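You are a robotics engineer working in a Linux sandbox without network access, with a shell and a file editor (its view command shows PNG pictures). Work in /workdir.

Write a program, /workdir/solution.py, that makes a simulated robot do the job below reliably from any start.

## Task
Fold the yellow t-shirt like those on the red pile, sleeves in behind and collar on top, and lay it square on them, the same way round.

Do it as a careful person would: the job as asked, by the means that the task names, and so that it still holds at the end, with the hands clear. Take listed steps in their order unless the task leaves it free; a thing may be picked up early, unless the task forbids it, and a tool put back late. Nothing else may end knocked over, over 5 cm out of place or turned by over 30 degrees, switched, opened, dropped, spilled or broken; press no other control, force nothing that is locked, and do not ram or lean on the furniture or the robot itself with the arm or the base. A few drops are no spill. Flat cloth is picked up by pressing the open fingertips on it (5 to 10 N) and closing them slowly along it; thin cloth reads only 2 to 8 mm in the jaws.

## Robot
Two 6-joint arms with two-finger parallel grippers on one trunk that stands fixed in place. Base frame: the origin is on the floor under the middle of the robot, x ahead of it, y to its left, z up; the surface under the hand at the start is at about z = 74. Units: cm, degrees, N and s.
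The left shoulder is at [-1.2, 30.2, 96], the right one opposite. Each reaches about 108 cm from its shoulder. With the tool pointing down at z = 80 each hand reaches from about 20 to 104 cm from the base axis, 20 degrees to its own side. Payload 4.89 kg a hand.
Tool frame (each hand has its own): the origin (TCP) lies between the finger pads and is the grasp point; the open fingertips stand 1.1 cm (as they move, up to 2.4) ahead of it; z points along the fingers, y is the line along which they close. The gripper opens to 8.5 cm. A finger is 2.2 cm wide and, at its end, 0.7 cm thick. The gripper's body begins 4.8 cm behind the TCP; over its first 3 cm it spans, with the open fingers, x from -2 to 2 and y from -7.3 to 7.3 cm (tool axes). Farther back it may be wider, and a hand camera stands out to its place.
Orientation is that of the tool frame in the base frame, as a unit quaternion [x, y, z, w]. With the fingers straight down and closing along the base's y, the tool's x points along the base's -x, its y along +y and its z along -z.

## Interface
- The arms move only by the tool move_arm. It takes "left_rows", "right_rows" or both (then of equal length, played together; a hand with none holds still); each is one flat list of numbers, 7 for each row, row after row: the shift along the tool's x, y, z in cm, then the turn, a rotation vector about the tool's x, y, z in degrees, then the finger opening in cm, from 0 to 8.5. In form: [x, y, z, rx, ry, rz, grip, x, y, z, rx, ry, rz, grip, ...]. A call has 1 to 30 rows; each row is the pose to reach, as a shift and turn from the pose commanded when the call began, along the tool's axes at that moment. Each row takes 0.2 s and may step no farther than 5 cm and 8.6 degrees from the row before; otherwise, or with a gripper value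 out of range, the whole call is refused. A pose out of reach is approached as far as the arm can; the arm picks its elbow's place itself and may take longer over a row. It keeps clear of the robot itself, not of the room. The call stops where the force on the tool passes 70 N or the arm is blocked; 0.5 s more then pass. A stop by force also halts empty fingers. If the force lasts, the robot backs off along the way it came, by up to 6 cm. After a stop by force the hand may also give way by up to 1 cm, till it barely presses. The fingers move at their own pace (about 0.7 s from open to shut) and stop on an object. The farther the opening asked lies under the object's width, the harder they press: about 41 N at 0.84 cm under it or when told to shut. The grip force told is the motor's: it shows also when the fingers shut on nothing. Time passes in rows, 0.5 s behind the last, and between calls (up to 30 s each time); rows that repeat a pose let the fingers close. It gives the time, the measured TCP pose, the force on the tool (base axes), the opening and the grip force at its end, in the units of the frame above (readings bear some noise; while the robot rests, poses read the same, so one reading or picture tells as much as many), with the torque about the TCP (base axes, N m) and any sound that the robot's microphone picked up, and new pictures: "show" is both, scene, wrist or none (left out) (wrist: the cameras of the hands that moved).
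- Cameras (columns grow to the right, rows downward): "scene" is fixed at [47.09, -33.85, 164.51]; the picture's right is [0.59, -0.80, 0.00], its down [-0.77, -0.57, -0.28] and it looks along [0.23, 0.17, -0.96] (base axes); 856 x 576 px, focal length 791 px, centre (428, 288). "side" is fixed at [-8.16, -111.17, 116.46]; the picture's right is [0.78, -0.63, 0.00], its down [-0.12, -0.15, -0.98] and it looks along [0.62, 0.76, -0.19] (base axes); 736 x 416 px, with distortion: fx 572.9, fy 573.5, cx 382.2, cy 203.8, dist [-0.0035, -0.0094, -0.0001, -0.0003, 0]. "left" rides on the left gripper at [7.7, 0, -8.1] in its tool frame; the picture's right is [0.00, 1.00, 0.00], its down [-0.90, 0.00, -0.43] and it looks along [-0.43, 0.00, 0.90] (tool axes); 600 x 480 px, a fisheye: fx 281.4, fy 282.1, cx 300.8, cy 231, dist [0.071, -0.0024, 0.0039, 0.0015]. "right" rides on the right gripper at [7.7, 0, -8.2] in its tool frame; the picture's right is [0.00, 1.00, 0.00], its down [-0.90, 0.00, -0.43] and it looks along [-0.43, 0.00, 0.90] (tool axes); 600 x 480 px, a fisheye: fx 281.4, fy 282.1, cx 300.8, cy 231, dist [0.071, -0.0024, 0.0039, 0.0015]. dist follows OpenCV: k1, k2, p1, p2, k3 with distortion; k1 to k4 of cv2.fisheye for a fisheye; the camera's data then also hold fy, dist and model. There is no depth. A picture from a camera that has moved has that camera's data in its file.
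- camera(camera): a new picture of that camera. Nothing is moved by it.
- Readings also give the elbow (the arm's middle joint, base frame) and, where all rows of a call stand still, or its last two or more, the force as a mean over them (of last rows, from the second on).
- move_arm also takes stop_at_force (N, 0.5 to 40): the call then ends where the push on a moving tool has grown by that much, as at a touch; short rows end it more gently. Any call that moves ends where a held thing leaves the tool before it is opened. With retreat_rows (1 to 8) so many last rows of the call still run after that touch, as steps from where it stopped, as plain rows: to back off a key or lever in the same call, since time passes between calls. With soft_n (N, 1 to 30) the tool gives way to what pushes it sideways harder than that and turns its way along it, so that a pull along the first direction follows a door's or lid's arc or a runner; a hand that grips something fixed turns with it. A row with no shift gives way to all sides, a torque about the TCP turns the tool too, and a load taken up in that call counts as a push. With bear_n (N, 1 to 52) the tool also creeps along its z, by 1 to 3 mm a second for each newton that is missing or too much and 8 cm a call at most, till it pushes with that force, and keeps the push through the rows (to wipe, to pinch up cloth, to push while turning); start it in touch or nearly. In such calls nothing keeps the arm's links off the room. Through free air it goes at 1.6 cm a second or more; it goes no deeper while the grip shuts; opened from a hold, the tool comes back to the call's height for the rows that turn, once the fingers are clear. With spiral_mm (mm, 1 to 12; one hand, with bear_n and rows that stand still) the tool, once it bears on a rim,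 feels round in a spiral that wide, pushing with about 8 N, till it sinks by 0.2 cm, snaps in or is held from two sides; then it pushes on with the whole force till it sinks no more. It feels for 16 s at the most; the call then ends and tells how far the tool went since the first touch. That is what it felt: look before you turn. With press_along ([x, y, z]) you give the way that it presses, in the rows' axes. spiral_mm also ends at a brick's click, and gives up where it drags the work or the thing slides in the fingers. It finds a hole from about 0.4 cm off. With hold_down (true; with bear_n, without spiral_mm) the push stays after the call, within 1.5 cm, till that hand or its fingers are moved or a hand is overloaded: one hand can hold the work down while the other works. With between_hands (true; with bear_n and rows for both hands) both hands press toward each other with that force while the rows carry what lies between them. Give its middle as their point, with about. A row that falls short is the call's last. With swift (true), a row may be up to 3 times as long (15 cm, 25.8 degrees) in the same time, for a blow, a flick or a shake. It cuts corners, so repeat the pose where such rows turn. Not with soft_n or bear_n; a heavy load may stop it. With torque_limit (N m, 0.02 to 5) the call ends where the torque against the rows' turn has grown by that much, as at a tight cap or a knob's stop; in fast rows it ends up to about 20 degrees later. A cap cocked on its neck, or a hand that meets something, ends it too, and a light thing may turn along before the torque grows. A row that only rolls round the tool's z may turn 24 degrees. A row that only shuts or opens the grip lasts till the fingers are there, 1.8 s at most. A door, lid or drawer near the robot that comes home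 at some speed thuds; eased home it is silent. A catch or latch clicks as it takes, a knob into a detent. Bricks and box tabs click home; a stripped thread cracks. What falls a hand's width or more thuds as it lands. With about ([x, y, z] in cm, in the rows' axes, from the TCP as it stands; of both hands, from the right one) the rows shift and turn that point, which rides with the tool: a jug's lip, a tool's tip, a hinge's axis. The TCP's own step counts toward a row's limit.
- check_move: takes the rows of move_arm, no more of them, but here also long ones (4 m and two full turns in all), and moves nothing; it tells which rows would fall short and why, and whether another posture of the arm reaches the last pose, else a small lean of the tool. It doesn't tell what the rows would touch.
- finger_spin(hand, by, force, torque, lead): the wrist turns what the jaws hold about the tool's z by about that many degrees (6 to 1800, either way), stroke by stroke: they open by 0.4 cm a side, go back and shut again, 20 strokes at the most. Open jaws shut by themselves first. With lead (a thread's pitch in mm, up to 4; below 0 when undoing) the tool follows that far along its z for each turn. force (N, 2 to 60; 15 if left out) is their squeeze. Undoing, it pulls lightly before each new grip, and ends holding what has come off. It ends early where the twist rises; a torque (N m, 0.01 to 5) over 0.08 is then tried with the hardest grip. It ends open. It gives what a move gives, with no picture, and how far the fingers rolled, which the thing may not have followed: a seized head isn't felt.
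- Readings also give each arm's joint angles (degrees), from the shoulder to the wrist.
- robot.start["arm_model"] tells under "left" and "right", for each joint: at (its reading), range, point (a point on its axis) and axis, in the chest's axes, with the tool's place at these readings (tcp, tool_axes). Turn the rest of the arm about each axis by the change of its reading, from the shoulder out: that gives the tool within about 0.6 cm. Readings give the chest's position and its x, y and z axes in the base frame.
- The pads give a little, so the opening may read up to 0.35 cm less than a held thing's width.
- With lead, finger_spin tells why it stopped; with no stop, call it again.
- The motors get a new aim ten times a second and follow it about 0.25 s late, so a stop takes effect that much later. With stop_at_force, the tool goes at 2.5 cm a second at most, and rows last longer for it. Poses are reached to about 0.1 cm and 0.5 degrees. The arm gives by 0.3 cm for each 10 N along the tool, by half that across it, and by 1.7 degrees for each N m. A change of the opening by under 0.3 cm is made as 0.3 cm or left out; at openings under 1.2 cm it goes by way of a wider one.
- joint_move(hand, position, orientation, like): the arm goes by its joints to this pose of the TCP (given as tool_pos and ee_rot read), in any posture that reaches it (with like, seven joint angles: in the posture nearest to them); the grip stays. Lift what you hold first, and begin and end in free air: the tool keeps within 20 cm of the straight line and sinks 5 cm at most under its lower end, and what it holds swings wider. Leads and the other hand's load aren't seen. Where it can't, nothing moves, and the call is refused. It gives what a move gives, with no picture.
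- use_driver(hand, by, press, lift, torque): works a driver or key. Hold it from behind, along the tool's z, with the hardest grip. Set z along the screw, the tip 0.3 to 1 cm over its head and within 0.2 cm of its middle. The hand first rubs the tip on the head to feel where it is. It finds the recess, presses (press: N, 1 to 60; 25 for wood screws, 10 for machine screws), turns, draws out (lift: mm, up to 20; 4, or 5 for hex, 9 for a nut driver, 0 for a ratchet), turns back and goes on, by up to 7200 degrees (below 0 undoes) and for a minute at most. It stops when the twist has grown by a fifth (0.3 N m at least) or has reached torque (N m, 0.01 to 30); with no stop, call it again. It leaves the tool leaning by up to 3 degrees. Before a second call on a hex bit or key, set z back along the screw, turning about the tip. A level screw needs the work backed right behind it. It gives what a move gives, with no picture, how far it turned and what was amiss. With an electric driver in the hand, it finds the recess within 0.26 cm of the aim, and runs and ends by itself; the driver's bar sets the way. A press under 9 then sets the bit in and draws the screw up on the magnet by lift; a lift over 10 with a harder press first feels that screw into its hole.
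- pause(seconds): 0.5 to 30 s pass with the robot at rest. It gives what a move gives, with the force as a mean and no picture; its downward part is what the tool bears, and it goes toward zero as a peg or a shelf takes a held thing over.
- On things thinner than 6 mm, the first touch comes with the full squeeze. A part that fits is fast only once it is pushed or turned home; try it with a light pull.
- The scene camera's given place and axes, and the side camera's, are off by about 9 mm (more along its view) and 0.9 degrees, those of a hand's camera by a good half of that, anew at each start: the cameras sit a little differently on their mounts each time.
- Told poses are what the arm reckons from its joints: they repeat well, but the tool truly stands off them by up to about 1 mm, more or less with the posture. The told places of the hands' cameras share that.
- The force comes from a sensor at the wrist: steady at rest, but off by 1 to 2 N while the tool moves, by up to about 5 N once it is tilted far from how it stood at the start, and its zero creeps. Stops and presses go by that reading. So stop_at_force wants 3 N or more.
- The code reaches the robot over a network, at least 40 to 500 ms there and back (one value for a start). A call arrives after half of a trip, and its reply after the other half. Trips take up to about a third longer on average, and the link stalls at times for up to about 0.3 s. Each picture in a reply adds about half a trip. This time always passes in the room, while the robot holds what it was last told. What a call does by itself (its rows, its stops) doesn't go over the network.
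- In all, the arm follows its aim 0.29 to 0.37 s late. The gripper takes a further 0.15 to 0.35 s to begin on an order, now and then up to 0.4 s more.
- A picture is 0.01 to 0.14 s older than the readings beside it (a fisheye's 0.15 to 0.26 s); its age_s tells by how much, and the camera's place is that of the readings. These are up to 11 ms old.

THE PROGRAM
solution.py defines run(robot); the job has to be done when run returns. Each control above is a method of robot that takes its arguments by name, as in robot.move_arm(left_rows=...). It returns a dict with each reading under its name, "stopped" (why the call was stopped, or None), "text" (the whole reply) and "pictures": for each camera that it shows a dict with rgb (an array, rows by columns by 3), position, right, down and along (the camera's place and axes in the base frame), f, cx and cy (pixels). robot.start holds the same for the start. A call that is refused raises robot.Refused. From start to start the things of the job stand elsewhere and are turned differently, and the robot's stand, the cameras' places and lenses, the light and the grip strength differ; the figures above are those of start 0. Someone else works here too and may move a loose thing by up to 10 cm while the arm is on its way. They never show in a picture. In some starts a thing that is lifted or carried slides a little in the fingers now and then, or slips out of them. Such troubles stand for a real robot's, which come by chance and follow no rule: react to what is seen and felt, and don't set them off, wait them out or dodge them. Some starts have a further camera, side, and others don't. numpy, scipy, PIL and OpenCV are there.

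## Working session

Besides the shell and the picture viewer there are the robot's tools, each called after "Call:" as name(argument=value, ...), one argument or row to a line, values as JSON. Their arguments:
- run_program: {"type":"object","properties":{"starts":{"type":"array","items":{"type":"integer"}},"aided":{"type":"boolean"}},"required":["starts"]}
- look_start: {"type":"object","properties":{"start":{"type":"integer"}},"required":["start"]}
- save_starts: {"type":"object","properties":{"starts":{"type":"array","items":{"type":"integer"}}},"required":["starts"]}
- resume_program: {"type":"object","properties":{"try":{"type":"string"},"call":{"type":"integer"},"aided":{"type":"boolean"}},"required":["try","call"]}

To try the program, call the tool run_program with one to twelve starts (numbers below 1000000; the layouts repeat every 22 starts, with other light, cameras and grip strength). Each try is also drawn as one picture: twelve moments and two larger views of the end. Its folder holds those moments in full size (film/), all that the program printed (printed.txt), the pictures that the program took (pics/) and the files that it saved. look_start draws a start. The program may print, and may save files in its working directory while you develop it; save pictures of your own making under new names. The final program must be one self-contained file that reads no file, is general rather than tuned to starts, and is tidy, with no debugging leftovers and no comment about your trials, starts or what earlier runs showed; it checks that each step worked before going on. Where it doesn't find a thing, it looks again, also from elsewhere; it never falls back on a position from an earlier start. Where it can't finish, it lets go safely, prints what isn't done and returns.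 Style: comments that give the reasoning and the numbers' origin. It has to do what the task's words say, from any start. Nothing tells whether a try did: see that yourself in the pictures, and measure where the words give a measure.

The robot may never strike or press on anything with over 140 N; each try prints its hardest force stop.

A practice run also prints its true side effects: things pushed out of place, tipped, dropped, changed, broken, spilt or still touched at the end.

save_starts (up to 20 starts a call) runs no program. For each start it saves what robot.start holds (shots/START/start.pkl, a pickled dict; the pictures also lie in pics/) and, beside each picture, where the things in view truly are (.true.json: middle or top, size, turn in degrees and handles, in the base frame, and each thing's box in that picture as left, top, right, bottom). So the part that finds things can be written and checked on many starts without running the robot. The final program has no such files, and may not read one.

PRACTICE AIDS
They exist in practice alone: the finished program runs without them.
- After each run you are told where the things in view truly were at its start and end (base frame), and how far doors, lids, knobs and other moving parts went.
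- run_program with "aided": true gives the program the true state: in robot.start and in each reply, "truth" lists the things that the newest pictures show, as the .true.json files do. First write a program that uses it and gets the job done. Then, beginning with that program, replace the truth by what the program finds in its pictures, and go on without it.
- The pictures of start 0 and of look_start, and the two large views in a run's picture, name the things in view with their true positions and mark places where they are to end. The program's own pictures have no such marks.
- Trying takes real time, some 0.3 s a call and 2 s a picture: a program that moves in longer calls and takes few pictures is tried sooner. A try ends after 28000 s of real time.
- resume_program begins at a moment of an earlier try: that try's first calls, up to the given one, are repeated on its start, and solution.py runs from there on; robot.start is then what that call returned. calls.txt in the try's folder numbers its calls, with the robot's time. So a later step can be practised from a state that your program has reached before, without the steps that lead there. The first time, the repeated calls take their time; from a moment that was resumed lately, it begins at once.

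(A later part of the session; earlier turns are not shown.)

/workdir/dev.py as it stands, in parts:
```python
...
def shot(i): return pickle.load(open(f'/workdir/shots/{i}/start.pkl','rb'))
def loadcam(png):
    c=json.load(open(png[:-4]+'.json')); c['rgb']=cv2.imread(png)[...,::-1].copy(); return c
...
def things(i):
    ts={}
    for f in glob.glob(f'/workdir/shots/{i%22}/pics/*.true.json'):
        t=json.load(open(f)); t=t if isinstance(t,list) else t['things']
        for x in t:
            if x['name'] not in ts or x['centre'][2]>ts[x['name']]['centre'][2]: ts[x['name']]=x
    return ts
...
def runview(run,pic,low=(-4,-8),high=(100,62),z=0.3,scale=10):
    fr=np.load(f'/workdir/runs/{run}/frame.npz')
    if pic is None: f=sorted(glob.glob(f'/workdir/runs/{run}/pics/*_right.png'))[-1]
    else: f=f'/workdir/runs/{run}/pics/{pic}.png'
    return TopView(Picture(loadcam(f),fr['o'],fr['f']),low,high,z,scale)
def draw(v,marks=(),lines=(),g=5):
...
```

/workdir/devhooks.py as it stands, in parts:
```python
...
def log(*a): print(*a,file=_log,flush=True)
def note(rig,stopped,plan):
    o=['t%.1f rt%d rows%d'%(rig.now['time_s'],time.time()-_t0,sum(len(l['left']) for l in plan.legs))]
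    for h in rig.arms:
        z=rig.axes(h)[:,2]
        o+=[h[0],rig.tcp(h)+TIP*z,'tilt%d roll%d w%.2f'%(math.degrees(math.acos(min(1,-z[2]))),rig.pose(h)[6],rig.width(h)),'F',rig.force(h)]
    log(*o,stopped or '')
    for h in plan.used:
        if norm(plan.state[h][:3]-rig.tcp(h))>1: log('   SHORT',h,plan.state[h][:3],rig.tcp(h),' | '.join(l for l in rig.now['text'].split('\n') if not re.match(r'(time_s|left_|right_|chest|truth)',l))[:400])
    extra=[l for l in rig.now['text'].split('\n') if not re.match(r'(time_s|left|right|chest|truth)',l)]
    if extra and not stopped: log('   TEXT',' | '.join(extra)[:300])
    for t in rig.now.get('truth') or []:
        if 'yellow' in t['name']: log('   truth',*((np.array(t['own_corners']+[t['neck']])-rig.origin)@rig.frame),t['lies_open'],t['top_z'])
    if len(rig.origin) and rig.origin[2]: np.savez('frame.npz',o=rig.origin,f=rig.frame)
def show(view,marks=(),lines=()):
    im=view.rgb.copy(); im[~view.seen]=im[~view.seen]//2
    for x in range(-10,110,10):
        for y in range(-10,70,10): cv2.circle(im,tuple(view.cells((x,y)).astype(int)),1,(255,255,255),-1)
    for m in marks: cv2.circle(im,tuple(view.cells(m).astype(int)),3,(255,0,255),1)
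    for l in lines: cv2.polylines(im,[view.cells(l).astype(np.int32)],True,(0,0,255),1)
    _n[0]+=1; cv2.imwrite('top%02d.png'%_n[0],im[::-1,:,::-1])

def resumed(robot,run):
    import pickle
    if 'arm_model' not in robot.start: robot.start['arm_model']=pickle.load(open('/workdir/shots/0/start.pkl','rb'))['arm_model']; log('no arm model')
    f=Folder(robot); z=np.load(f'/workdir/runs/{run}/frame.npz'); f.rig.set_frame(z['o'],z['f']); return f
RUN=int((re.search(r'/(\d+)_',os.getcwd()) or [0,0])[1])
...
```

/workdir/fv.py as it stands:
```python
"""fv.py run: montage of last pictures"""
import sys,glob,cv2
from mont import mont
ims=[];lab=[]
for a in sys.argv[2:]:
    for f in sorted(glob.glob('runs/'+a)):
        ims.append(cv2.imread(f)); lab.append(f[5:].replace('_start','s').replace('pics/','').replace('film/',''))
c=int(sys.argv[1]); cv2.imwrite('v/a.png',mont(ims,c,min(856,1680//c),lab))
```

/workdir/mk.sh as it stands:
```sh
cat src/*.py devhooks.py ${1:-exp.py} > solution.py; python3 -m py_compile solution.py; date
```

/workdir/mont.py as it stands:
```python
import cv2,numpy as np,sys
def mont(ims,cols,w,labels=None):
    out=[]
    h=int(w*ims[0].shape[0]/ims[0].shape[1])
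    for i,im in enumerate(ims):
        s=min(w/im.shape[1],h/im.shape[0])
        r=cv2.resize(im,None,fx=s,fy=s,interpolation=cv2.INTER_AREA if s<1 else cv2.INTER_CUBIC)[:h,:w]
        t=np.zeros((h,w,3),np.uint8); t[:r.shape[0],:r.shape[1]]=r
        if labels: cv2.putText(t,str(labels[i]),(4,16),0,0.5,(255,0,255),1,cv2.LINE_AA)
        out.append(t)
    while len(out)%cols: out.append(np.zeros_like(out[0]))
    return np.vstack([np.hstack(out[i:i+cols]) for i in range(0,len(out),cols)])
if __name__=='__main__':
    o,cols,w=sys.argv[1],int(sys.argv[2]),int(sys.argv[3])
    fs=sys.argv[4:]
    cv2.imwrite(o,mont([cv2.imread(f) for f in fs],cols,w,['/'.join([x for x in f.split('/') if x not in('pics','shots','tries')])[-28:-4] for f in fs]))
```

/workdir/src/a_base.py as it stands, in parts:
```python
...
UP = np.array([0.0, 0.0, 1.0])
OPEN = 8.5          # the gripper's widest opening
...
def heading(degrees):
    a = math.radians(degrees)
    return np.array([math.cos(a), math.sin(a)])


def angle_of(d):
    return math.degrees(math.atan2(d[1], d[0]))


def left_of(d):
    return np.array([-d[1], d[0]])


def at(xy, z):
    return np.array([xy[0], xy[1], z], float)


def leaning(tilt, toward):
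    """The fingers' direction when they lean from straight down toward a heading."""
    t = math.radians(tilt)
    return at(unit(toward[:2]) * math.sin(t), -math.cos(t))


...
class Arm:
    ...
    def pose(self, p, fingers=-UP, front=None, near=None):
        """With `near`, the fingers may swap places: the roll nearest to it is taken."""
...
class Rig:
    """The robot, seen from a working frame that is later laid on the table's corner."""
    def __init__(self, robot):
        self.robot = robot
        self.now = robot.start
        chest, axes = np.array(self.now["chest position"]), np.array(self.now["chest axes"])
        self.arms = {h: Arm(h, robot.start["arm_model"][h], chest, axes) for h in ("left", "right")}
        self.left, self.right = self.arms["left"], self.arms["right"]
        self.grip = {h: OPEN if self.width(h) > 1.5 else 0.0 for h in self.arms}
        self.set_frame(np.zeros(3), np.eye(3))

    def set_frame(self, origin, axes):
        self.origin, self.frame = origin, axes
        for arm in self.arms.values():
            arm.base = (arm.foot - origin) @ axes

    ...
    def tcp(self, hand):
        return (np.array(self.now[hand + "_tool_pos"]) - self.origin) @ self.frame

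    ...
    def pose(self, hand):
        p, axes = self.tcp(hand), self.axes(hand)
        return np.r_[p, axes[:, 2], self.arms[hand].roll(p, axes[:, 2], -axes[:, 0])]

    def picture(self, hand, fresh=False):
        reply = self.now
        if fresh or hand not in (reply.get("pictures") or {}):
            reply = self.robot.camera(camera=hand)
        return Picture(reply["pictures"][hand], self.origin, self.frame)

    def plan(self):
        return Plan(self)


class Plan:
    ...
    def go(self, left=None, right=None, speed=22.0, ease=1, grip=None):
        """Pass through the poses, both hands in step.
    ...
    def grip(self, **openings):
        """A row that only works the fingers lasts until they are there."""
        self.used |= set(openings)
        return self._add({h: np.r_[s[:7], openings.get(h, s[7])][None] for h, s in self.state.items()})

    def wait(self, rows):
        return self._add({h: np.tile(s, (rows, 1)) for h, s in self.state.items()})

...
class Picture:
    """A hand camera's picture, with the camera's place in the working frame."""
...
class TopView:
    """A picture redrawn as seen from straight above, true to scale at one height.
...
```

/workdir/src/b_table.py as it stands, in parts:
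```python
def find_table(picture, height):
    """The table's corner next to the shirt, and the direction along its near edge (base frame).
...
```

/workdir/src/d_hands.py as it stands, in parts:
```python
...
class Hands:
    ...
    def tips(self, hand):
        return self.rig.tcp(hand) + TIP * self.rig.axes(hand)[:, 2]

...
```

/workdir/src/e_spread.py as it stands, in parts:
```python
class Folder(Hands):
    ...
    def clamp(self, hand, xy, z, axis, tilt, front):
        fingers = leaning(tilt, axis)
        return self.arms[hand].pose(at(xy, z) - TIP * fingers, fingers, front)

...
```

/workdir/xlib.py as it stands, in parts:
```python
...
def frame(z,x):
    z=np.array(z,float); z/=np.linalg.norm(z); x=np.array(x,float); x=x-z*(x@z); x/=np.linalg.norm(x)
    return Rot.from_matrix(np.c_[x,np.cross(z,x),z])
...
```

View /workdir/v/a.png

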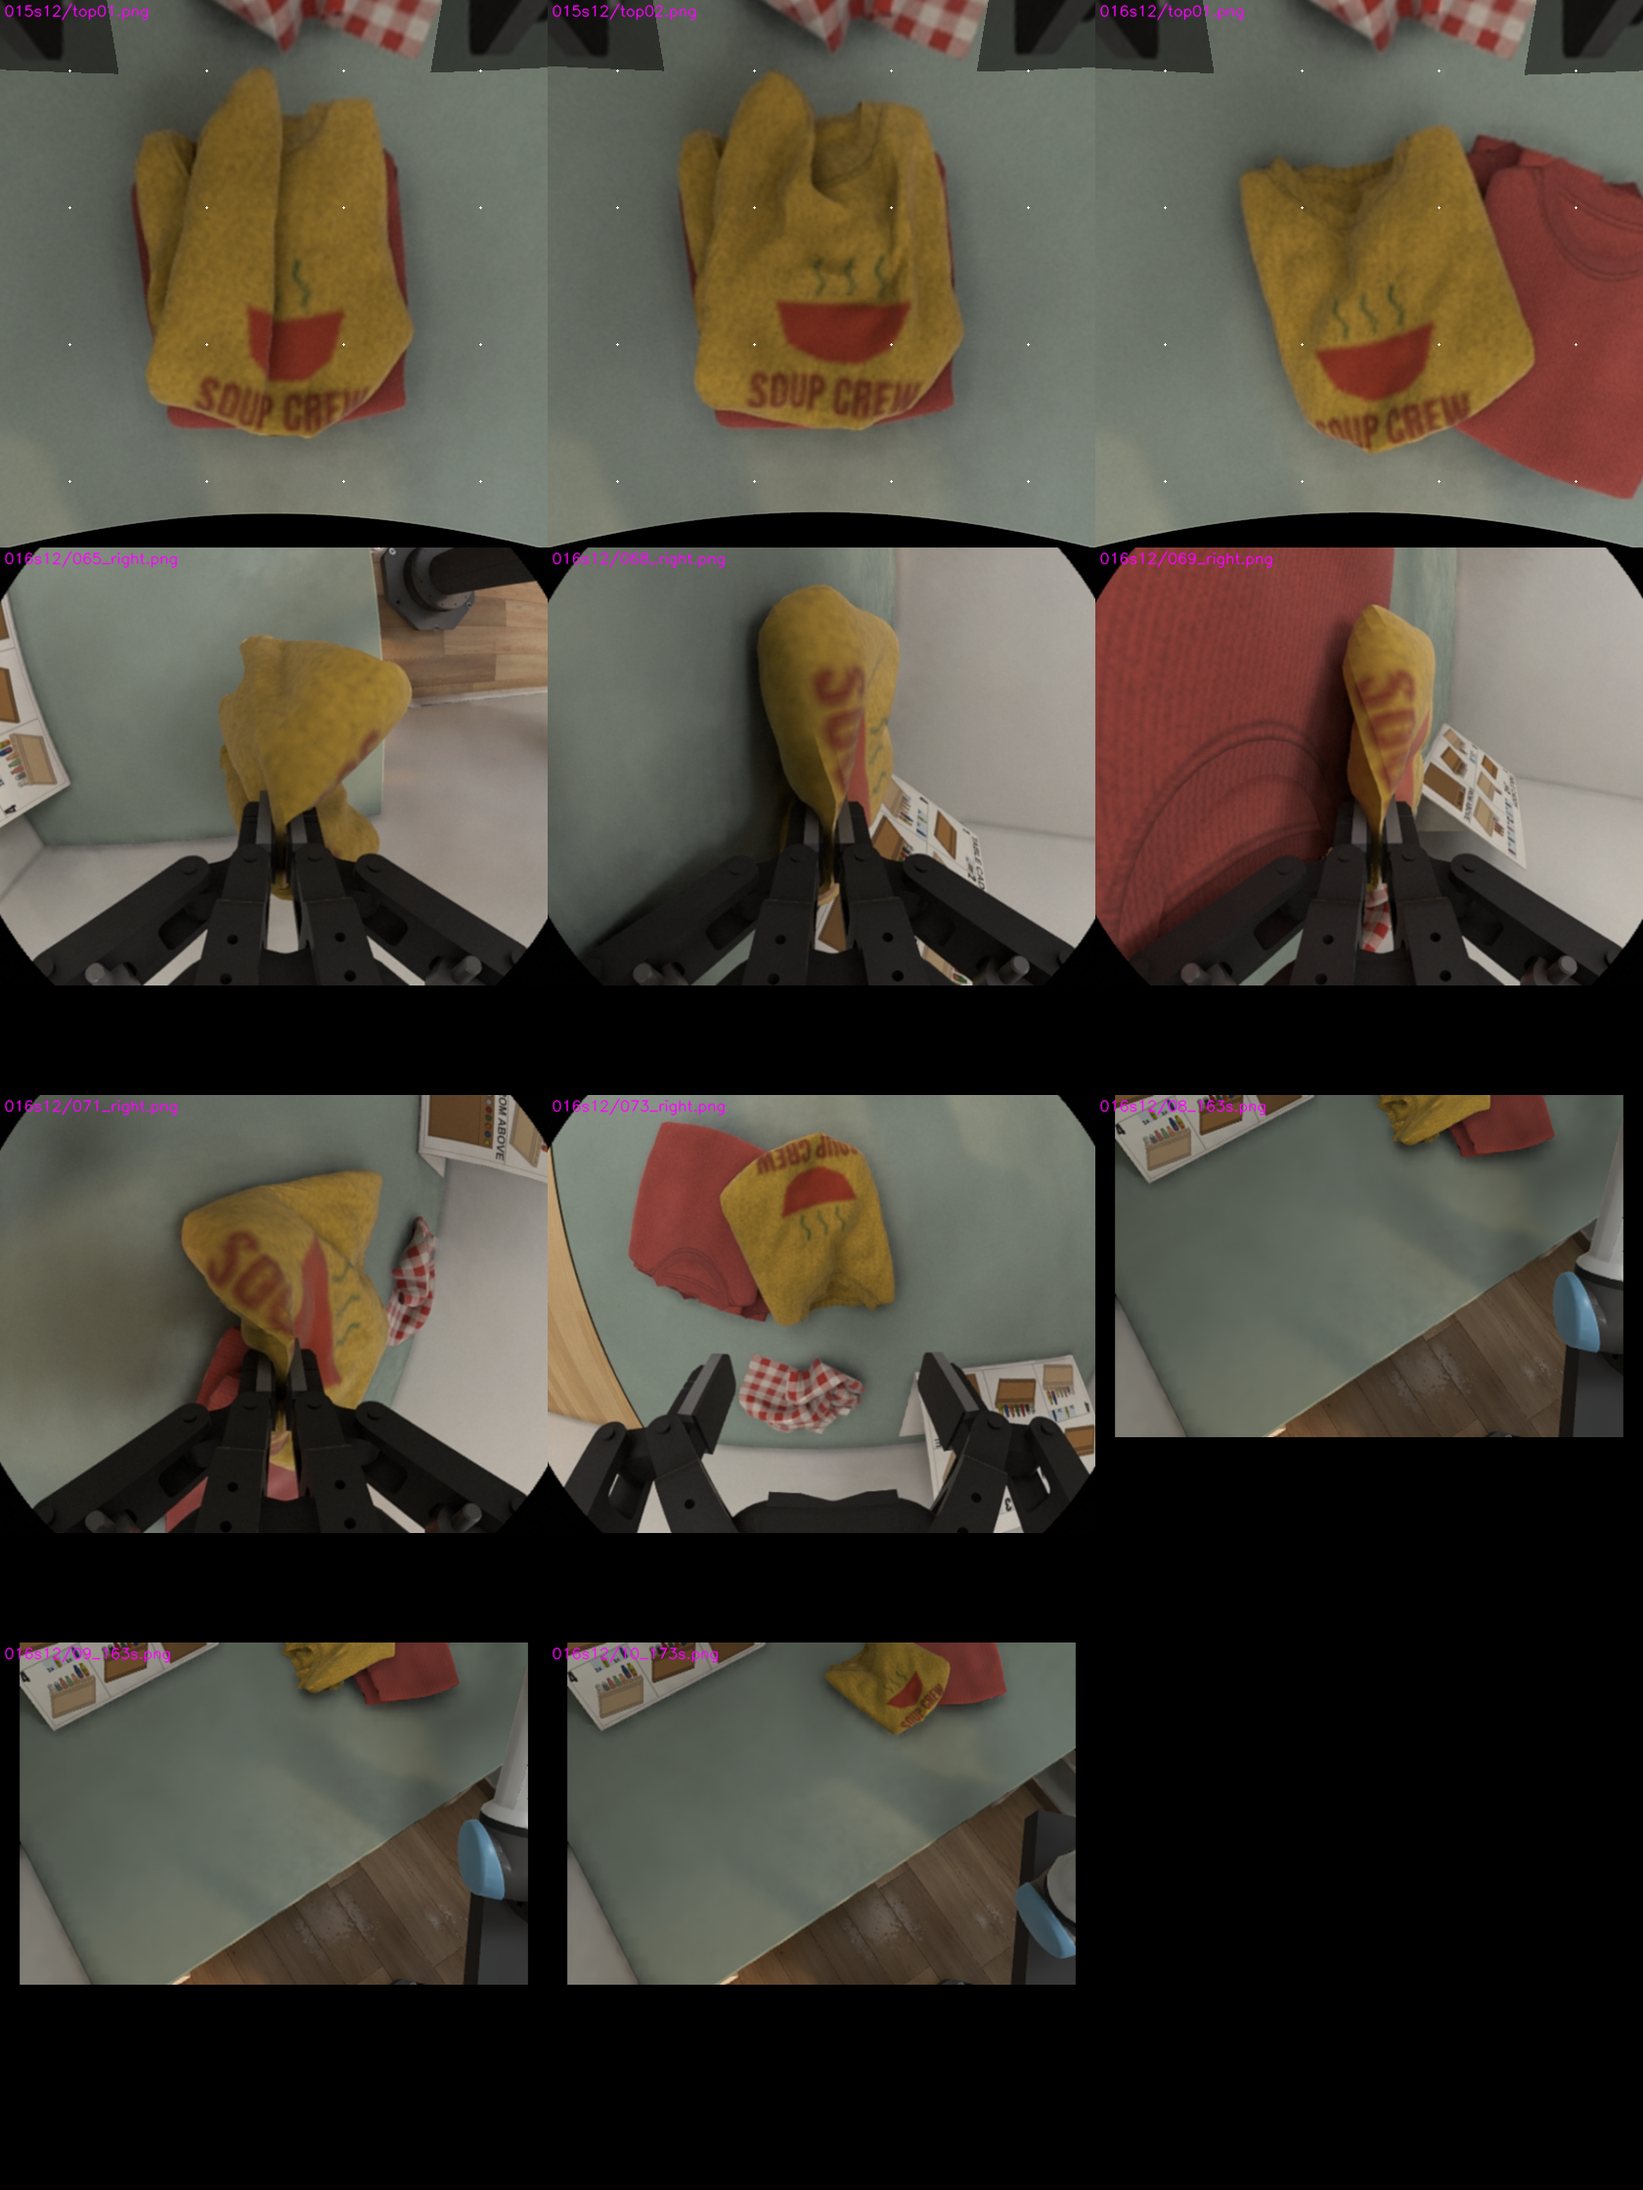

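```bash
cd /workdir; cat > exp.py <<'E'
class PILE: centre=np.array([74.9,35.2]); axis=heading(95.4)
def top(f,c=PILE.centre,z=6.0,h=26):
    f.run(f.rig.plan().go(right=f.pose("right", c + (0, 1), h, heading(90)), grip=OPEN, ease=2).wait(2), look=True)
    show(TopView(f.rig.picture("right"), c - 20, c + 20, z, 14.0))
def release(f,depth,tilt):
    rig=f.rig; ax=PILE.axis; side=-left_of(ax); t=f.tips('right'); z=t[2]; t=t[:2]
    f.run(rig.plan().grip(right=3.0).go(right=[f.clamp('right',t-depth/2*ax,z+.3,ax,tilt-7,side),f.clamp('right',t-(depth+2.5)*ax,z+1,ax,tilt-17,side),f.clamp('right',t-(depth+2.5)*ax,18,ax,20,side)],speed=12))
def run(robot):
    f=resumed(robot,'007_start12'); rig=f.rig; P=PILE; ax=P.axis; side=-left_of(ax); depth=6.8; hang=24.3-depth
    try:
        if RUN==17:
            axis=heading(81.3); spot=np.array([22.,-0.7]); sd=left_of(axis)
            f.run(rig.plan().go(right=f.clamp('right',spot-3.9*axis,0.8,axis,70,sd),speed=10).grip(right=OPEN).go(right=f.clamp('right',spot,0.5,axis,75,sd),speed=10).wait(1),look=True)
            f.run(rig.plan().grip(right=0.0),look=True)
            path = [f.clamp("right", spot + hang * (1 - math.cos(a)) * 0.8 * axis, (hang + 4) * math.sin(a), axis, t, sd) for a, t in zip(np.radians([20, 45, 70, 90]), (62, 42, 18, 0))]
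            f.run(rig.plan().go(right=path, speed=18, ease=3), look=True)
            f.run(rig.plan().go(left=rig.left.pose([30,-22,22],leaning(72,heading(100)),heading(90))).wait(1),look=True)
            end = P.centre + ax * (24.3 / 2 - hang); here = f.tips("right")[:2]; start = end + ax * (hang + 3)
            path = [f.pose("right", (here + start) / 2, 4.1 + hang + 4, heading(90)), f.pose("right", start, 4.1 + hang + 2.5, side)]
            f.run(rig.plan().go(right=path, ease=5).wait(2), look=True)
            path = [f.clamp("right", end + ax * d * (hang + 3), 5.6 + z * hang, ax, t, side) for d, z, t in ((0.82, 0.84, 10), (0.55, 0.62, 26), (0.27, 0.33, 42), (0.0, 0.0, 50))]
            f.run(rig.plan().go(right=path, speed=14, ease=2), look=True)
            release(f,depth,50); top(f)
        else:
            R=12.0
            pivot=P.centre+(R+depth-12.15)*ax
            way=heading(0); fr=heading(90); s=np.array([22.0,pivot[1]])
            f.run(rig.plan().go(right=f.pose('right',s+3*way,hang+2,fr),ease=5).wait(1))
            path=[f.clamp('right',s+d*way,z,-way,t,fr) for d,z,t in ((7,15,10),(12,10,30),(17,5.5,50),(22,3.5,56),(30,3.5,58))]
            f.run(rig.plan().go(right=path,speed=16,ease=2),look=True)
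            path=[f.clamp('right',np.array([u,pivot[1]]),z,-way,t,fr) for u,z,t in ((56,8,62),(66,8,62),(76,7,56),(pivot[0]+R,6.3,52))]
            f.run(rig.plan().go(right=path,speed=14,ease=2),look=True)
            path=[f.clamp('right',pivot+R*heading(a),6.3,-heading(a),50,left_of(heading(a))) for a in np.linspace(-14,angle_of(-ax),6)]
            f.run(rig.plan().go(right=path,speed=14,ease=2),look=True)
            release(f,depth,50); top(f)
    except Trouble as e:
        print(e); log(e)
E
sh mk.sh
```

```text
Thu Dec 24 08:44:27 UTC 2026
```

Call:
resume_program(
  try="014_start12",
  call=39,
  aided=true,
)

```text
start 12: the program ran to its end; ended at 177 s after 8 calls; force stops 0; side effects: none; picture: runs/017_start12/film.png
truly, at the start (base frame, cm): yellow t-shirt middle [66.1, -39.2, 76.6], its own corners (two of the hem, then the upper outer ends) [[60.1, -39.3, 74.6], [64.3, -35.9, 74.2], [65.7, -42.7, 74.1], [71.3, -25.6, 74.7]], the middle of its top edge [71.2, -37.1, 74.2], 20% lying open; folded red t-shirt middle [50.7, -80.0, 77.1], turned -130.0 degrees; folded red t-shirt middle [51.5, -81.2, 75.0], turned -132.0 degrees
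truly, at the end (base frame, cm): yellow t-shirt middle [49.6, -79.4, 80.1], its own corners (two of the hem, then the upper outer ends) [[61.1, -84.3, 78.6], [53.2, -88.0, 78.7], [50.3, -76.1, 79.2], [50.1, -81.7, 80.5]], the middle of its top edge [58.2, -88.4, 78.3], 23% lying open; folded red t-shirt middle [50.7, -80.0, 77.1], turned -129.0 degrees; folded red t-shirt middle [51.4, -81.2, 75.0], turned -132.0 degrees; checked napkin middle [69.1, -102.7, 75.5], its own corners [[69.9, -97.9, 74.1], [78.4, -98.7, 74.1], [79.0, -109.5, 74.1], [55.6, -102.4, 74.1]], 33% lying open
```

Call:
resume_program(
  try="017_start12",
  call=43,
  aided=true,
)

```text
start 12: the program ran to its end; ended at 182 s after 6 calls; force stops 0; side effects: none; picture: runs/018_start12/film.png
truly, at the start (base frame, cm): yellow t-shirt middle [66.1, -39.2, 76.6], its own corners (two of the hem, then the upper outer ends) [[60.1, -39.3, 74.6], [64.3, -35.9, 74.2], [65.7, -42.7, 74.1], [71.3, -25.6, 74.7]], the middle of its top edge [71.2, -37.1, 74.2], 20% lying open; folded red t-shirt middle [50.7, -80.0, 77.1], turned -130.0 degrees; folded red t-shirt middle [51.5, -81.2, 75.0], turned -132.0 degrees
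truly, at the end (base frame, cm): yellow t-shirt middle [49.0, -79.5, 79.8], its own corners (two of the hem, then the upper outer ends) [[61.8, -83.9, 77.6], [53.3, -91.1, 78.3], [49.5, -75.9, 79.5], [49.9, -81.5, 79.6]], the middle of its top edge [58.7, -87.6, 78.3], 24% lying open; folded red t-shirt middle [47.5, -81.6, 77.1], turned -143.0 degrees; folded red t-shirt middle [49.6, -82.0, 75.0], turned -138.0 degrees; checked napkin middle [69.1, -102.7, 75.5], its own corners [[69.9, -97.9, 74.1], [78.4, -98.7, 74.1], [79.0, -109.5, 74.1], [55.6, -102.4, 74.1]], 33% lying open
```

```bash
cd /workdir; grep -hv truth runs/01[78]_start12/log.txt | sed 's/ l \[.*r \[/ r [/'; ls runs/01[78]_start12/pics/*.png; python3 fv.py 4 '017_start12/top*' '018_start12/top*'  '017_start12/pics/06[6-9]*.png' '017_start12/pics/07[0-3]*.png' '018_start12/pics/07[0-4]*right.png'
```

```text
t149.6 rt200 rows6 r [22.  -0.6  0.3] tilt74 roll3 w8.53 F [ 0.1  1.6 -1.5] 
t153.3 rt240 rows1 r [21.9 -0.9  0.4] tilt74 roll4 w1.12 F [ 1.6 -4.8 -0.8] 
t157.1 rt288 rows15 r [24.3 13.2 21.5] tilt0 roll35 w0.91 F [ 0.  -0.3 -1.6] 
t160.3 rt326 rows12 r [24.4 13.3 21.5] tilt0 roll35 w0.91 F [ 0.1 -0.8 -1.3] 
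t166.8 rt403 rows29 r [73.5 50.2 24.1] tilt0 roll-79 w0.88 F [-0.6 -0.5 -1.4] 
t170.0 rt447 rows12 r [75.4 29.8  5.7] tilt50 roll-73 w0.88 F [1.4 3.3 0.7] 
t173.4 rt472 rows11 r [76.3 20.6 17.9] tilt19 roll-67 w2.96 F [ 0.6  0.9 -1.4] 
t177.1 rt477 rows15 r [74.9 36.2 26. ] tilt0 roll7 w8.53 F [ 0.5 -0.6 -0.9] 
t164.2 rt180 rows16 r [25.  41.7 19.4] tilt0 roll-31 w0.91 F [-0.1 -0.9 -1.7] 
t167.7 rt220 rows14 r [52.  41.9  3.5] tilt57 roll13 w0.88 F [ 3.   1.7 -0.2] 
t171.7 rt256 rows16 r [86.2 41.7  6.3] tilt52 roll47 w0.88 F [1.7 2.4 0. ] 
t175.1 rt280 rows13 r [75.5 29.9  6.2] tilt50 roll-73 w0.83 F [ 1.8  1.1 -1.3] 
t178.4 rt298 rows11 r [76.2 20.7 18. ] tilt20 roll-68 w3.04 F [ 0.3  0.4 -1.7] 
t182.2 rt301 rows15 r [75.  36.2 26. ] tilt0 roll8 w8.48 F [ 0.4 -0.1 -0.8] 
runs/017_start12/pics/064_right.png
runs/017_start12/pics/065_right.png
runs/017_start12/pics/066_right.png
runs/017_start12/pics/068_right.png
runs/017_start12/pics/069_left.png
runs/017_start12/pics/070_right.png
runs/017_start12/pics/072_right.png
runs/017_start12/pics/074_right.png
runs/018_start12/pics/070_left.png
runs/018_start12/pics/072_right.png
runs/018_start12/pics/074_right.png
runs/018_start12/pics/075_right.png
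runs/018_start12/pics/078_right.png
```

View /workdir/v/a.png

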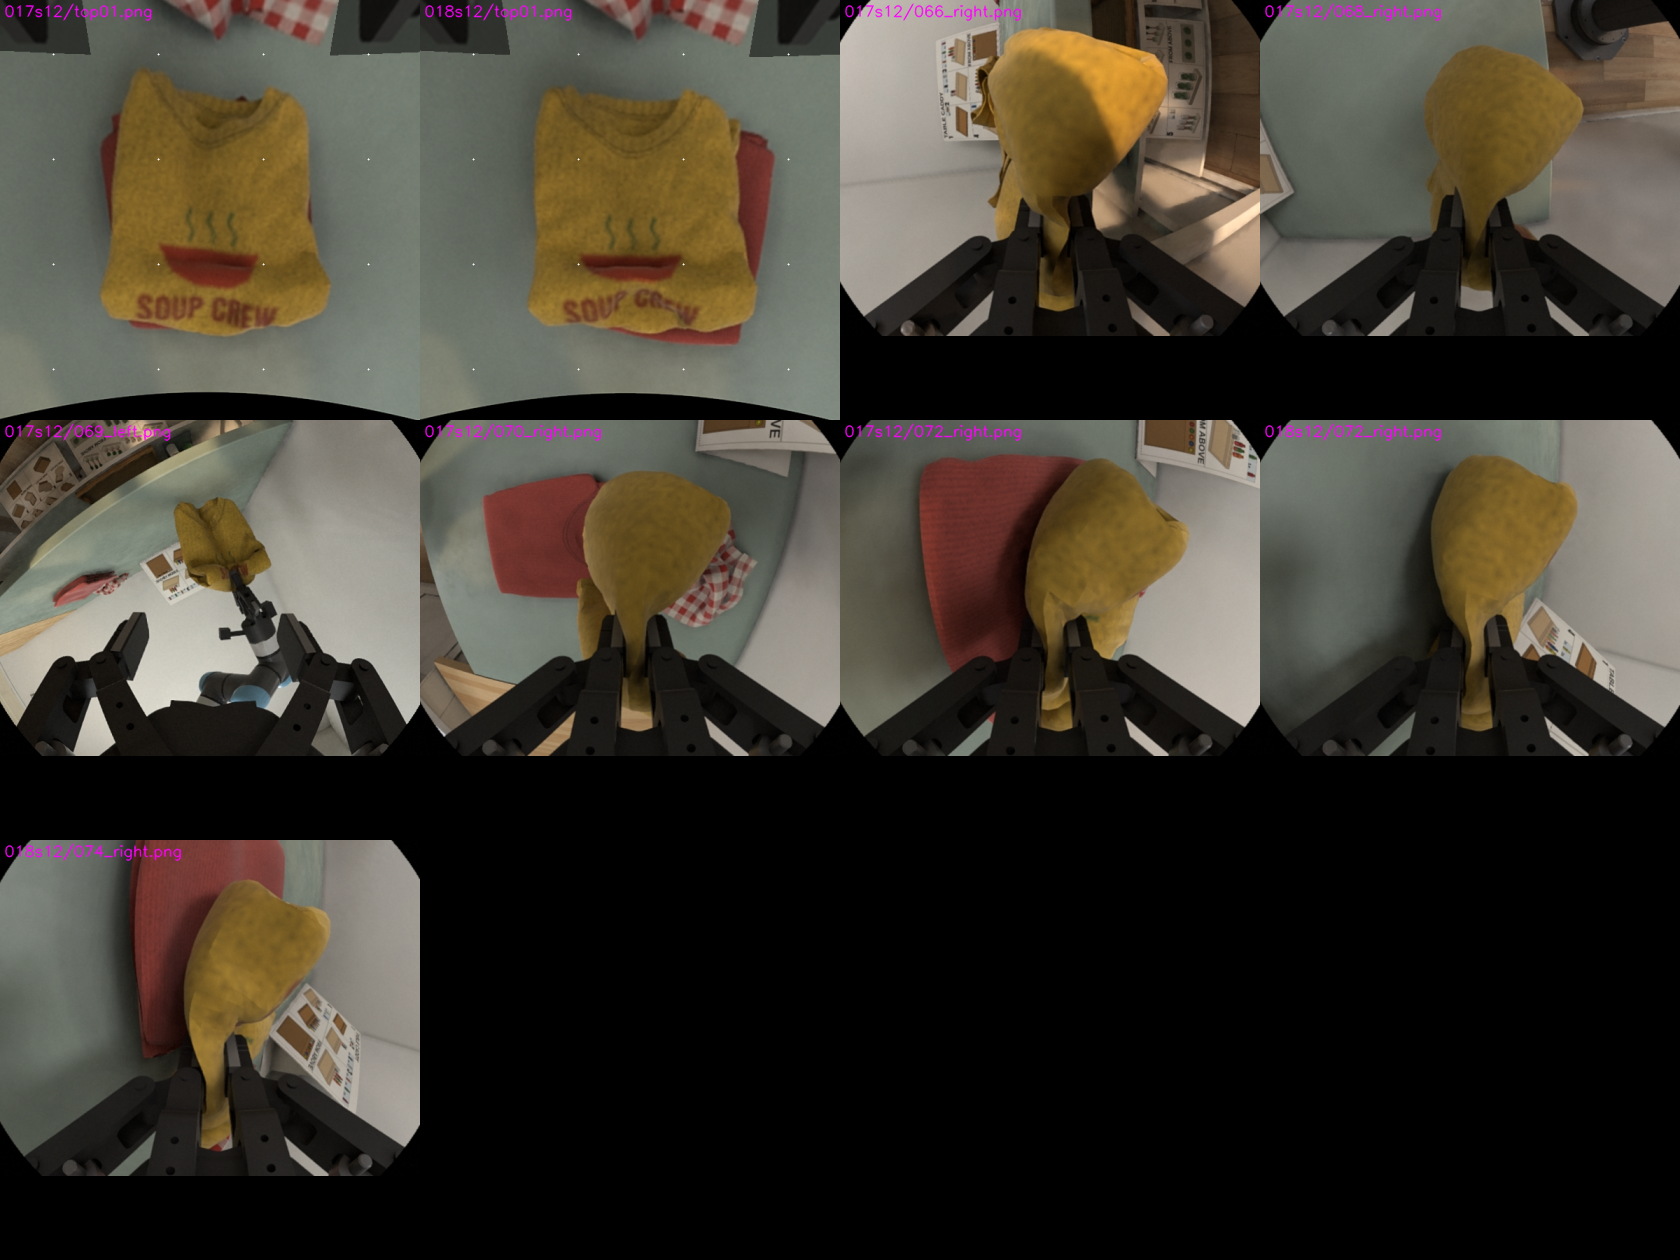

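```bash
cd /workdir; grep truth runs/017_start12/log.txt | tail -2; ls runs/006_start0/pics runs/007_start0/pics shots | tr '\n' ' '; python3 - <<'E'
from dev import *
ims=[];lab=[]
for i in range(22):
    s=shot(i); t=things(i)['yellow t-shirt']; c=np.array(t['centre'][:2])
    p=s['pictures']['scene']
    g=np.stack(np.meshgrid(np.arange(-22,22,1/6),np.arange(22,-22,-1/6)),-1)+c
    d=(np.dstack([g,np.full(g.shape[:2],75.)])-p['position'])@np.column_stack([p['right'],p['down'],p['along']])
    src=(d[...,:2]/d[...,2:]*p['f']+[p['cx'],p['cy']]).astype(np.float32)
    im=cv2.remap(np.ascontiguousarray(p['rgb'][...,::-1]),src,None,cv2.INTER_CUBIC)
    for k,q in enumerate(t['own_corners']+[t['neck']]):
        x,y=(q[0]-c[0]+22)*6,(22-(q[1]-c[1]))*6
        cv2.putText(im,'01234'[k],(int(x)-4,int(y)+4),0,0.4,(255,255,255),1)
    ims.append(im); lab.append(str(i))
cv2.imwrite('v/a.png',mont(ims,6,264,lab))
E
```

```text
   truth [70.4 45.8  4.6] [78.6 42.9  4.7] [72.4 32.4  5.2] [76.4 36.2  6.5] [75.4 46.7  4.3] 0.23 83.3
   truth [70.4 45.8  4.6] [78.6 42.9  4.7] [72.4 32.4  5.2] [76.4 36.2  6.5] [75.4 46.7  4.3] 0.23 83.3
runs/006_start0/pics: 000_left.json 000_left.png 000_right.json 000_right.png 000_scene.json 000_scene.png 000_side.json 000_side.png 001_right.json 001_right.png 002_right.json 002_right.png 004_left.json 004_left.png 004_right.json 004_right.png 005_right.json 005_right.png 007_right.json 007_right.png  runs/007_start0/pics: 000_left.json 000_left.png 000_right.json 000_right.png 000_scene.json 000_scene.png 000_side.json 000_side.png 001_right.json 001_right.png 002_left.json 002_left.png 002_right.json 002_right.png 004_right.json 004_right.png 005_left.json 005_left.png 005_right.json 005_right.png 007_right.json 007_right.png 008_left.json 008_left.png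 008_right.json 008_right.png 010_right.json 010_right.png 017_left.json 017_left.png 017_right.json 017_right.png 022_left.json 022_left.png 022_right.json 022_right.png 026_left.json 026_left.png 026_right.json 026_right.png  shots: 0 1 10 11 12 13 14 15 16 17 18 19 2 20 21 22 23 3 4 5 6 7 8 9 
```

View /workdir/v/a.png

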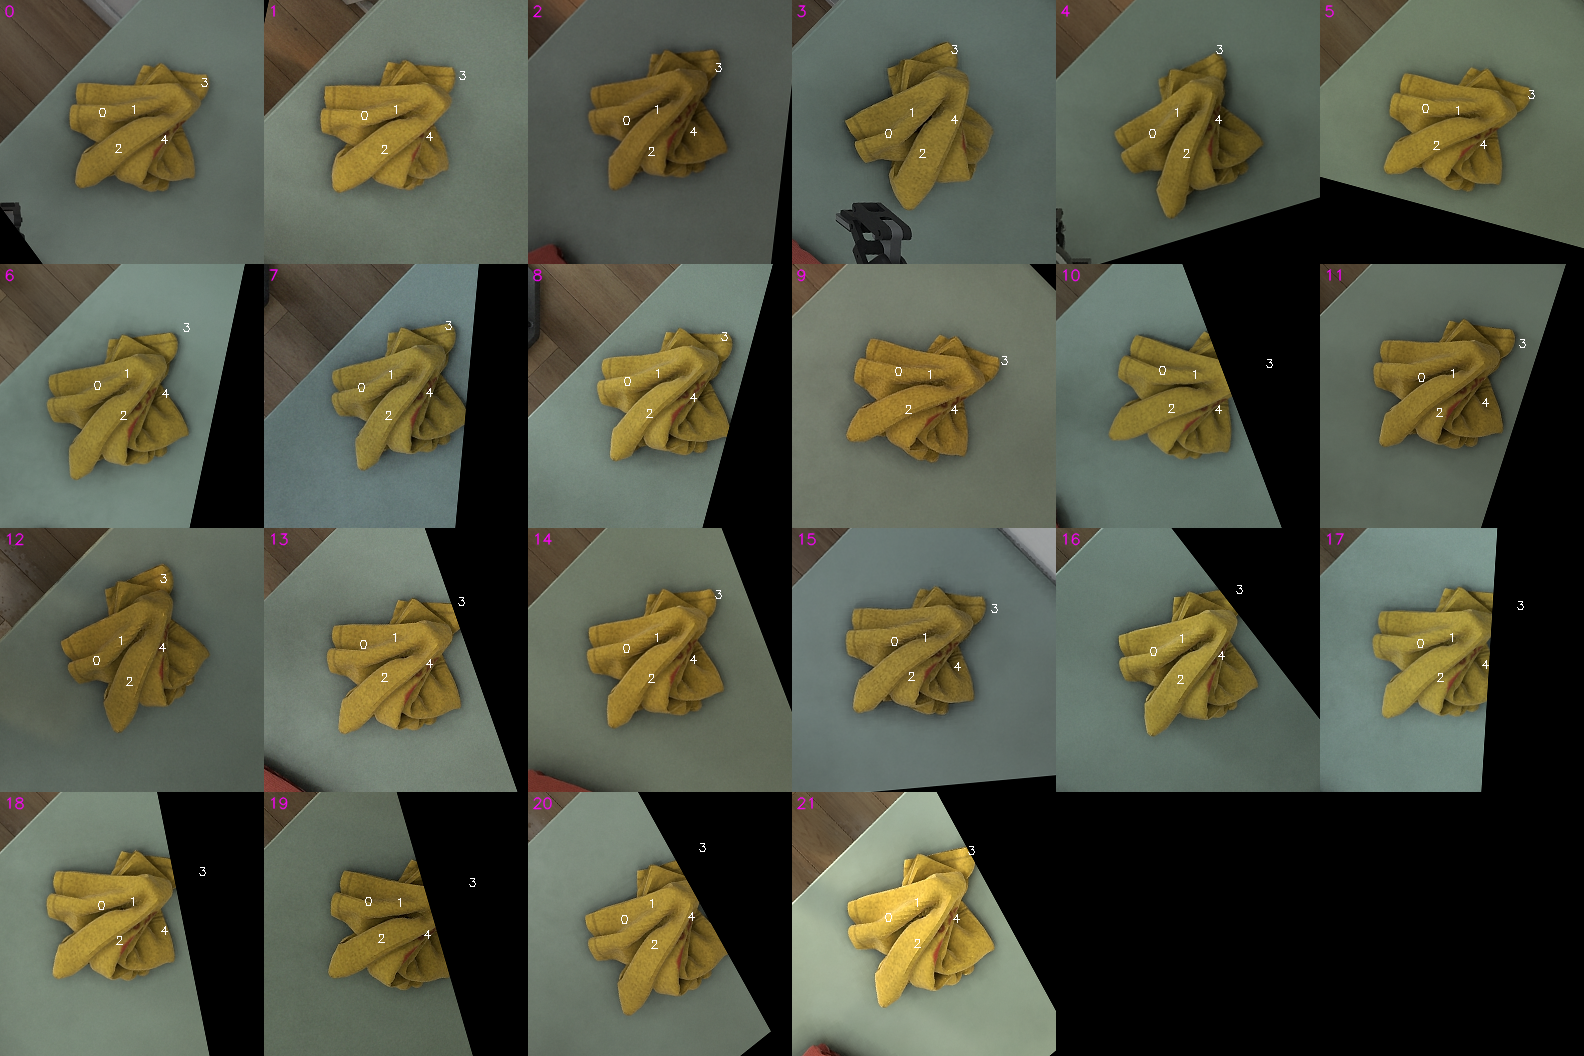

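```bash
cd /workdir; cat > t9.py <<'E'
from dev import *
print({k:(v if k!='own_corners' else '') for k,v in things(3)['folded red t-shirt'].items()})
print(things(3).keys())
rows=[]
for i in range(22):
    fs=sorted(glob.glob(f'runs/00[5-7]_start{i}/frame.npz'))
    if not fs: continue
    z=np.load(fs[-1]); o,F=z['o'],z['f']; s=shot(i)
    class R: start=s
    rig=Rig(R); rig.set_frame(o,F)
    T=things(i); out=[i,rig.left.base[:2],rig.right.base[:2],round(angle_of(F[:2,0]))]
    for n in ('yellow t-shirt','folded red t-shirt','checked napkin'):
        if n in T: out+=[n[:3],((np.array(T[n]['centre'])-o)@F)[:2]]
    if 'folded red t-shirt' in T:
        t=T['folded red t-shirt']; a=[v for k,v in t.items() if 'turn' in k or 'yaw' in k][0]-angle_of(F[:2,0]); c=((np.array(t['centre'])-o)@F)[:2]
        ax=heading(a+90); P=np.array([c+ax*y*12.2-left_of(ax)*x*10.7 for x,y in((-1,-1),(-1,1))])
        out+=['turn',round(a),P.ravel()]
    print(*out, rig.tcp('left'),rig.tcp('right'))
E
python3 t9.py
```

```text
{'name': 'folded red t-shirt', 'centre': [54.9, -69.7, 77.1], 'size': [21.5, 24.4, 2.1], 'yaw': -135.0, 'tilt': 0, 'foot_top_z': [76.1, 78.1], 'box': [216, 410, 284, 423]}
dict_keys(['yellow t-shirt', 'folded red t-shirt'])
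0 [ 25.97 -82.  ] [ 85.6  -22.84] -135 yel [33.67 15.64] fol [72.08 18.66] turn -2 [60.91  6.89 61.87 31.27] [ 23.8  -13.94  30.85] [59.92 10.4  29.45]
12 [ 20.98 -82.82] [ 79.94 -22.99] -135 yel [35.19 17.2 ] fol [74.81 35.43] turn 5 [65.3  22.28 63.01 46.57] [ 25.3  -20.04  36.55] [60.72  9.9  30.91]
```

```bash
cd /workdir; python3 - <<'E'
s=open('t9.py').read()
s=s.replace('''    fs=sorted(glob.glob(f'runs/00[5-7]_start{i}/frame.npz'))
    if not fs: continue
    z=np.load(fs[-1]); o,F=z['o'],z['f']; s=shot(i)
''','''    fs=sorted(glob.glob(f'runs/006_start{i}/pics/002_right.png'))
    if not fs: continue
    c,al=find_table(Picture(loadcam(fs[0]),np.zeros(3),np.eye(3)),74); o=at(c,74); F=np.column_stack([at(al,0),at(left_of(al),0),UP]); s=shot(i)
    np.savez(f'runs/006_start{i}/frame.npz',o=o,f=F)
''').replace("print({k","#").replace("print(things","#")
open('t9.py','w').write(s)
E
python3 t9.py; python3 - <<'E'
from dev import *
ims=[draw(runview(f'006_start{i}','002_right',(-10,-10),(130,80),0.3,4),g=10) for i in range(12)]
cv2.imwrite('v/a.png',mont(ims,3,560,[str(i) for i in range(12)]))
E
```

```text
Traceback (most recent call last):
  File "/workdir/t9.py", line 8, in <module>
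    c,al=find_table(Picture(loadcam(fs[0]),np.zeros(3),np.eye(3)),74); o=at(c,74); F=np.column_stack([at(al,0),at(left_of(al),0),UP]); s=shot(i)
    ^^^^
TypeError: cannot unpack non-iterable NoneType object
Traceback (most recent call last):
  File "<stdin>", line 2, in <module>
  File "/workdir/dev.py", line 18, in runview
    fr=np.load(f'/workdir/runs/{run}/frame.npz')
FileNotFoundError: [Errno 2] No such file or directory: '/workdir/runs/006_start0/frame.npz'
```

View /workdir/v/a.png

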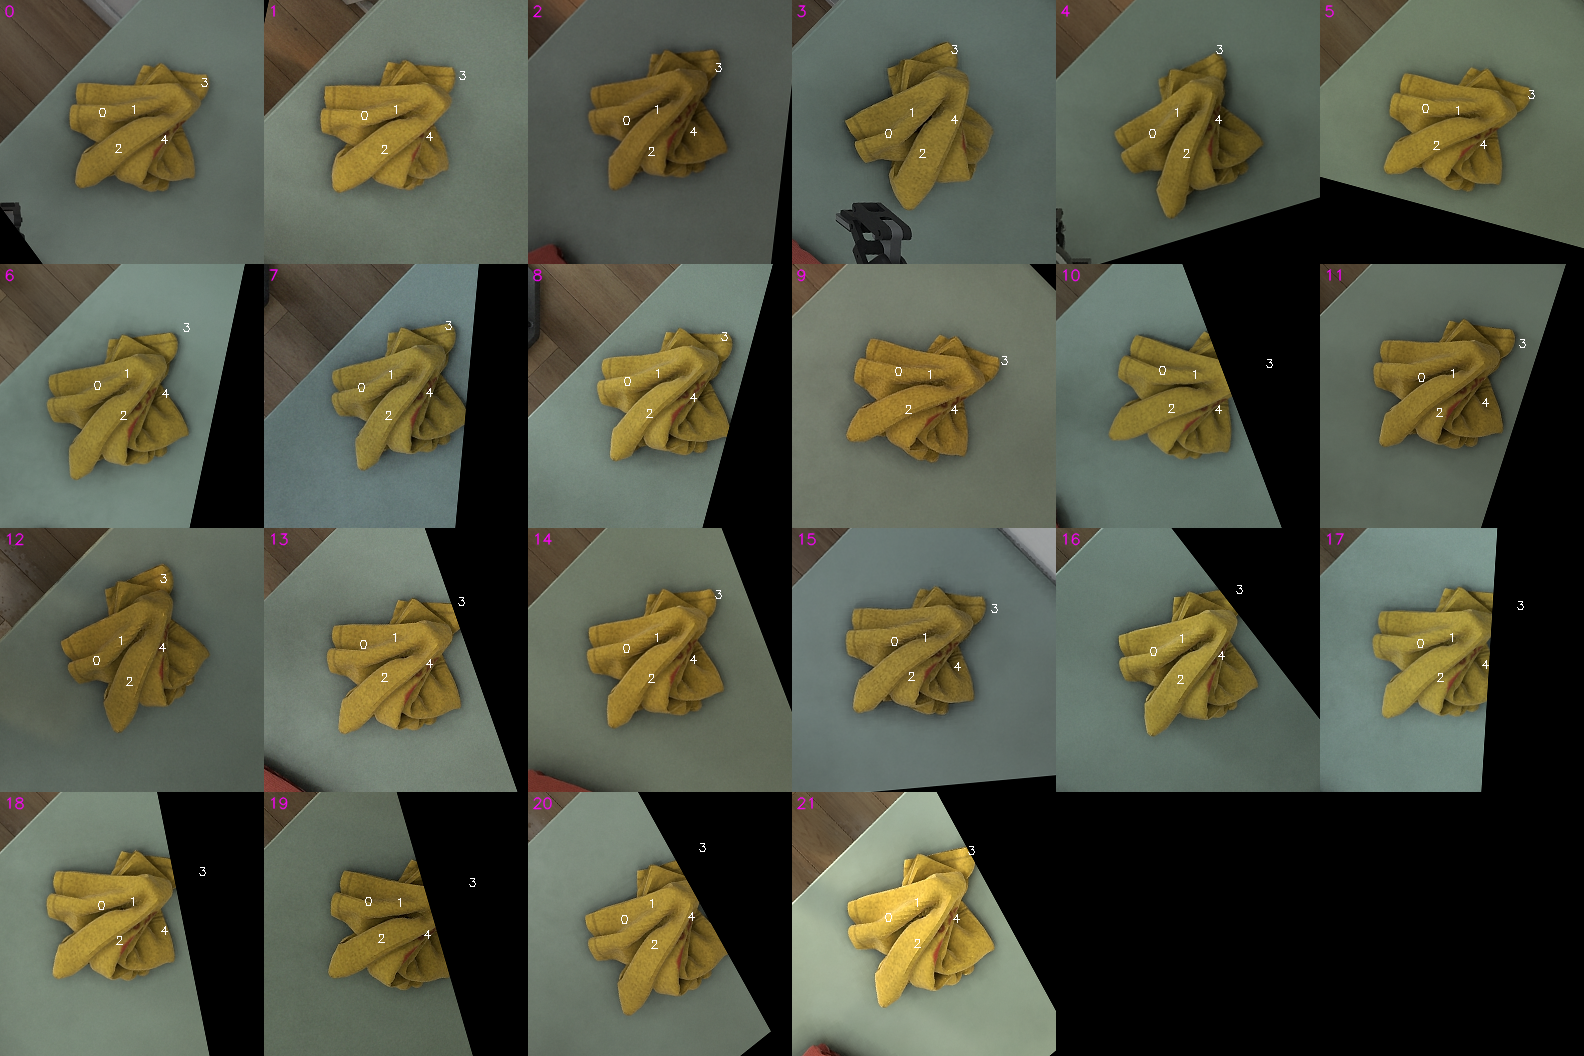

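```bash
cd /workdir; sed -i 's/002_right/001_right/' t9.py; python3 t9.py && python3 - <<'E'
from dev import *
ims=[draw(runview(f'006_start{i}','001_right',(-10,-10),(130,80),0.3,4),g=10) for i in range(12)]
cv2.imwrite('v/b.png',mont(ims,3,560,[str(i) for i in range(12)]))
E
```

```text
0 [ 27.61 -82.02] [ 86.29 -21.91] -136 yel [33.74 15.74] fol [72.1  19.37] turn -1 [61.12  7.42 61.68 31.81] [ 24.35 -14.    30.85] [60.07 10.92 29.45]
1 [ 27.17 -82.48] [ 85.28 -21.82] -136 yel [36.17 16.12] fol [78.28 18.28] turn 8 [69.43  4.68 65.94 28.83] [ 28.04 -21.76  36.7 ] [65.56 22.56 26.64]
2 [ 32.03 -83.67] [ 90.29 -23.16] -136 yel [32.77 22.14] fol [70.57 31.82] turn -14 [57.24 22.56 63.12 46.24] [ 25.44 -18.37  31.86] [66.81  9.75 32.56]
3 [ 25.84 -82.56] [ 85.1  -23.03] -135 yel [32.63 24.18] fol [70.02 31.11] turn 0 [59.34 18.89 59.29 43.29] [ 29.16 -20.82  36.71] [58.03 10.94 36.5 ]
4 [ 26.01 -82.76] [ 85.36 -23.31] -135 yel [35.   23.03] fol [75.87 28.57] turn -29 [60.6  23.08 72.42 44.42] [ 17.96 -20.12  28.44] [60.29 21.91 27.67]
5 [ 24.81 -82.06] [ 84.21 -22.66] -135 yel [31.27 21.83] fol [68.04 16.73] turn 6 [58.67  3.48 56.13 27.75] [ 25.13 -23.14  36.73] [67.15 16.53 27.42]
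6 [ 26.88 -82.46] [ 85.53 -22.32] -136 yel [36.61 17.18] fol [69.96 31.87] turn -5 [58.17 20.71 60.43 45.  ] [ 26.37 -23.59  36.68] [58.06  9.98 35.43]
7 [ 25.24 -82.23] [ 84.62 -22.81] -135 yel [32.37 15.  ] fol [77.2  24.47] turn 12 [69.27 10.32 64.2  34.18] [ 25.92 -22.91  36.36] [62.31  3.71 33.49]
8 [ 25.11 -82.96] [ 84.36 -23.42] -135 yel [33.47 14.59] fol [78.97 31.93] turn 2 [68.73 19.35 67.83 43.73] [ 29.43 -20.34  36.7 ] [64.76 15.24 33.51]
9 [ 30.47 -87.77] [ 89.64 -28.14] -135 yel [30.92 24.41] fol [79.92 22.95] turn -14 [66.62 13.66 72.44 37.35] [ 23.91 -23.32  27.75] [71.55  9.38 28.18]
10 [ 26.58 -82.93] [ 84.85 -22.43] -136 yel [25.46 23.57] fol [65.74 25.59] turn -29 [50.47 20.09 62.28 41.45] [ 24.28 -13.73  29.62] [59.17  7.8  27.2 ]
11 [ 26.23 -81.9 ] [ 84.85 -21.74] -136 yel [30.19 24.16] fol [78.51 22.71] turn -24 [63.74 15.99 73.77 38.23] [ 20.43 -16.16  35.42] [63.02 14.8  31.96]
```

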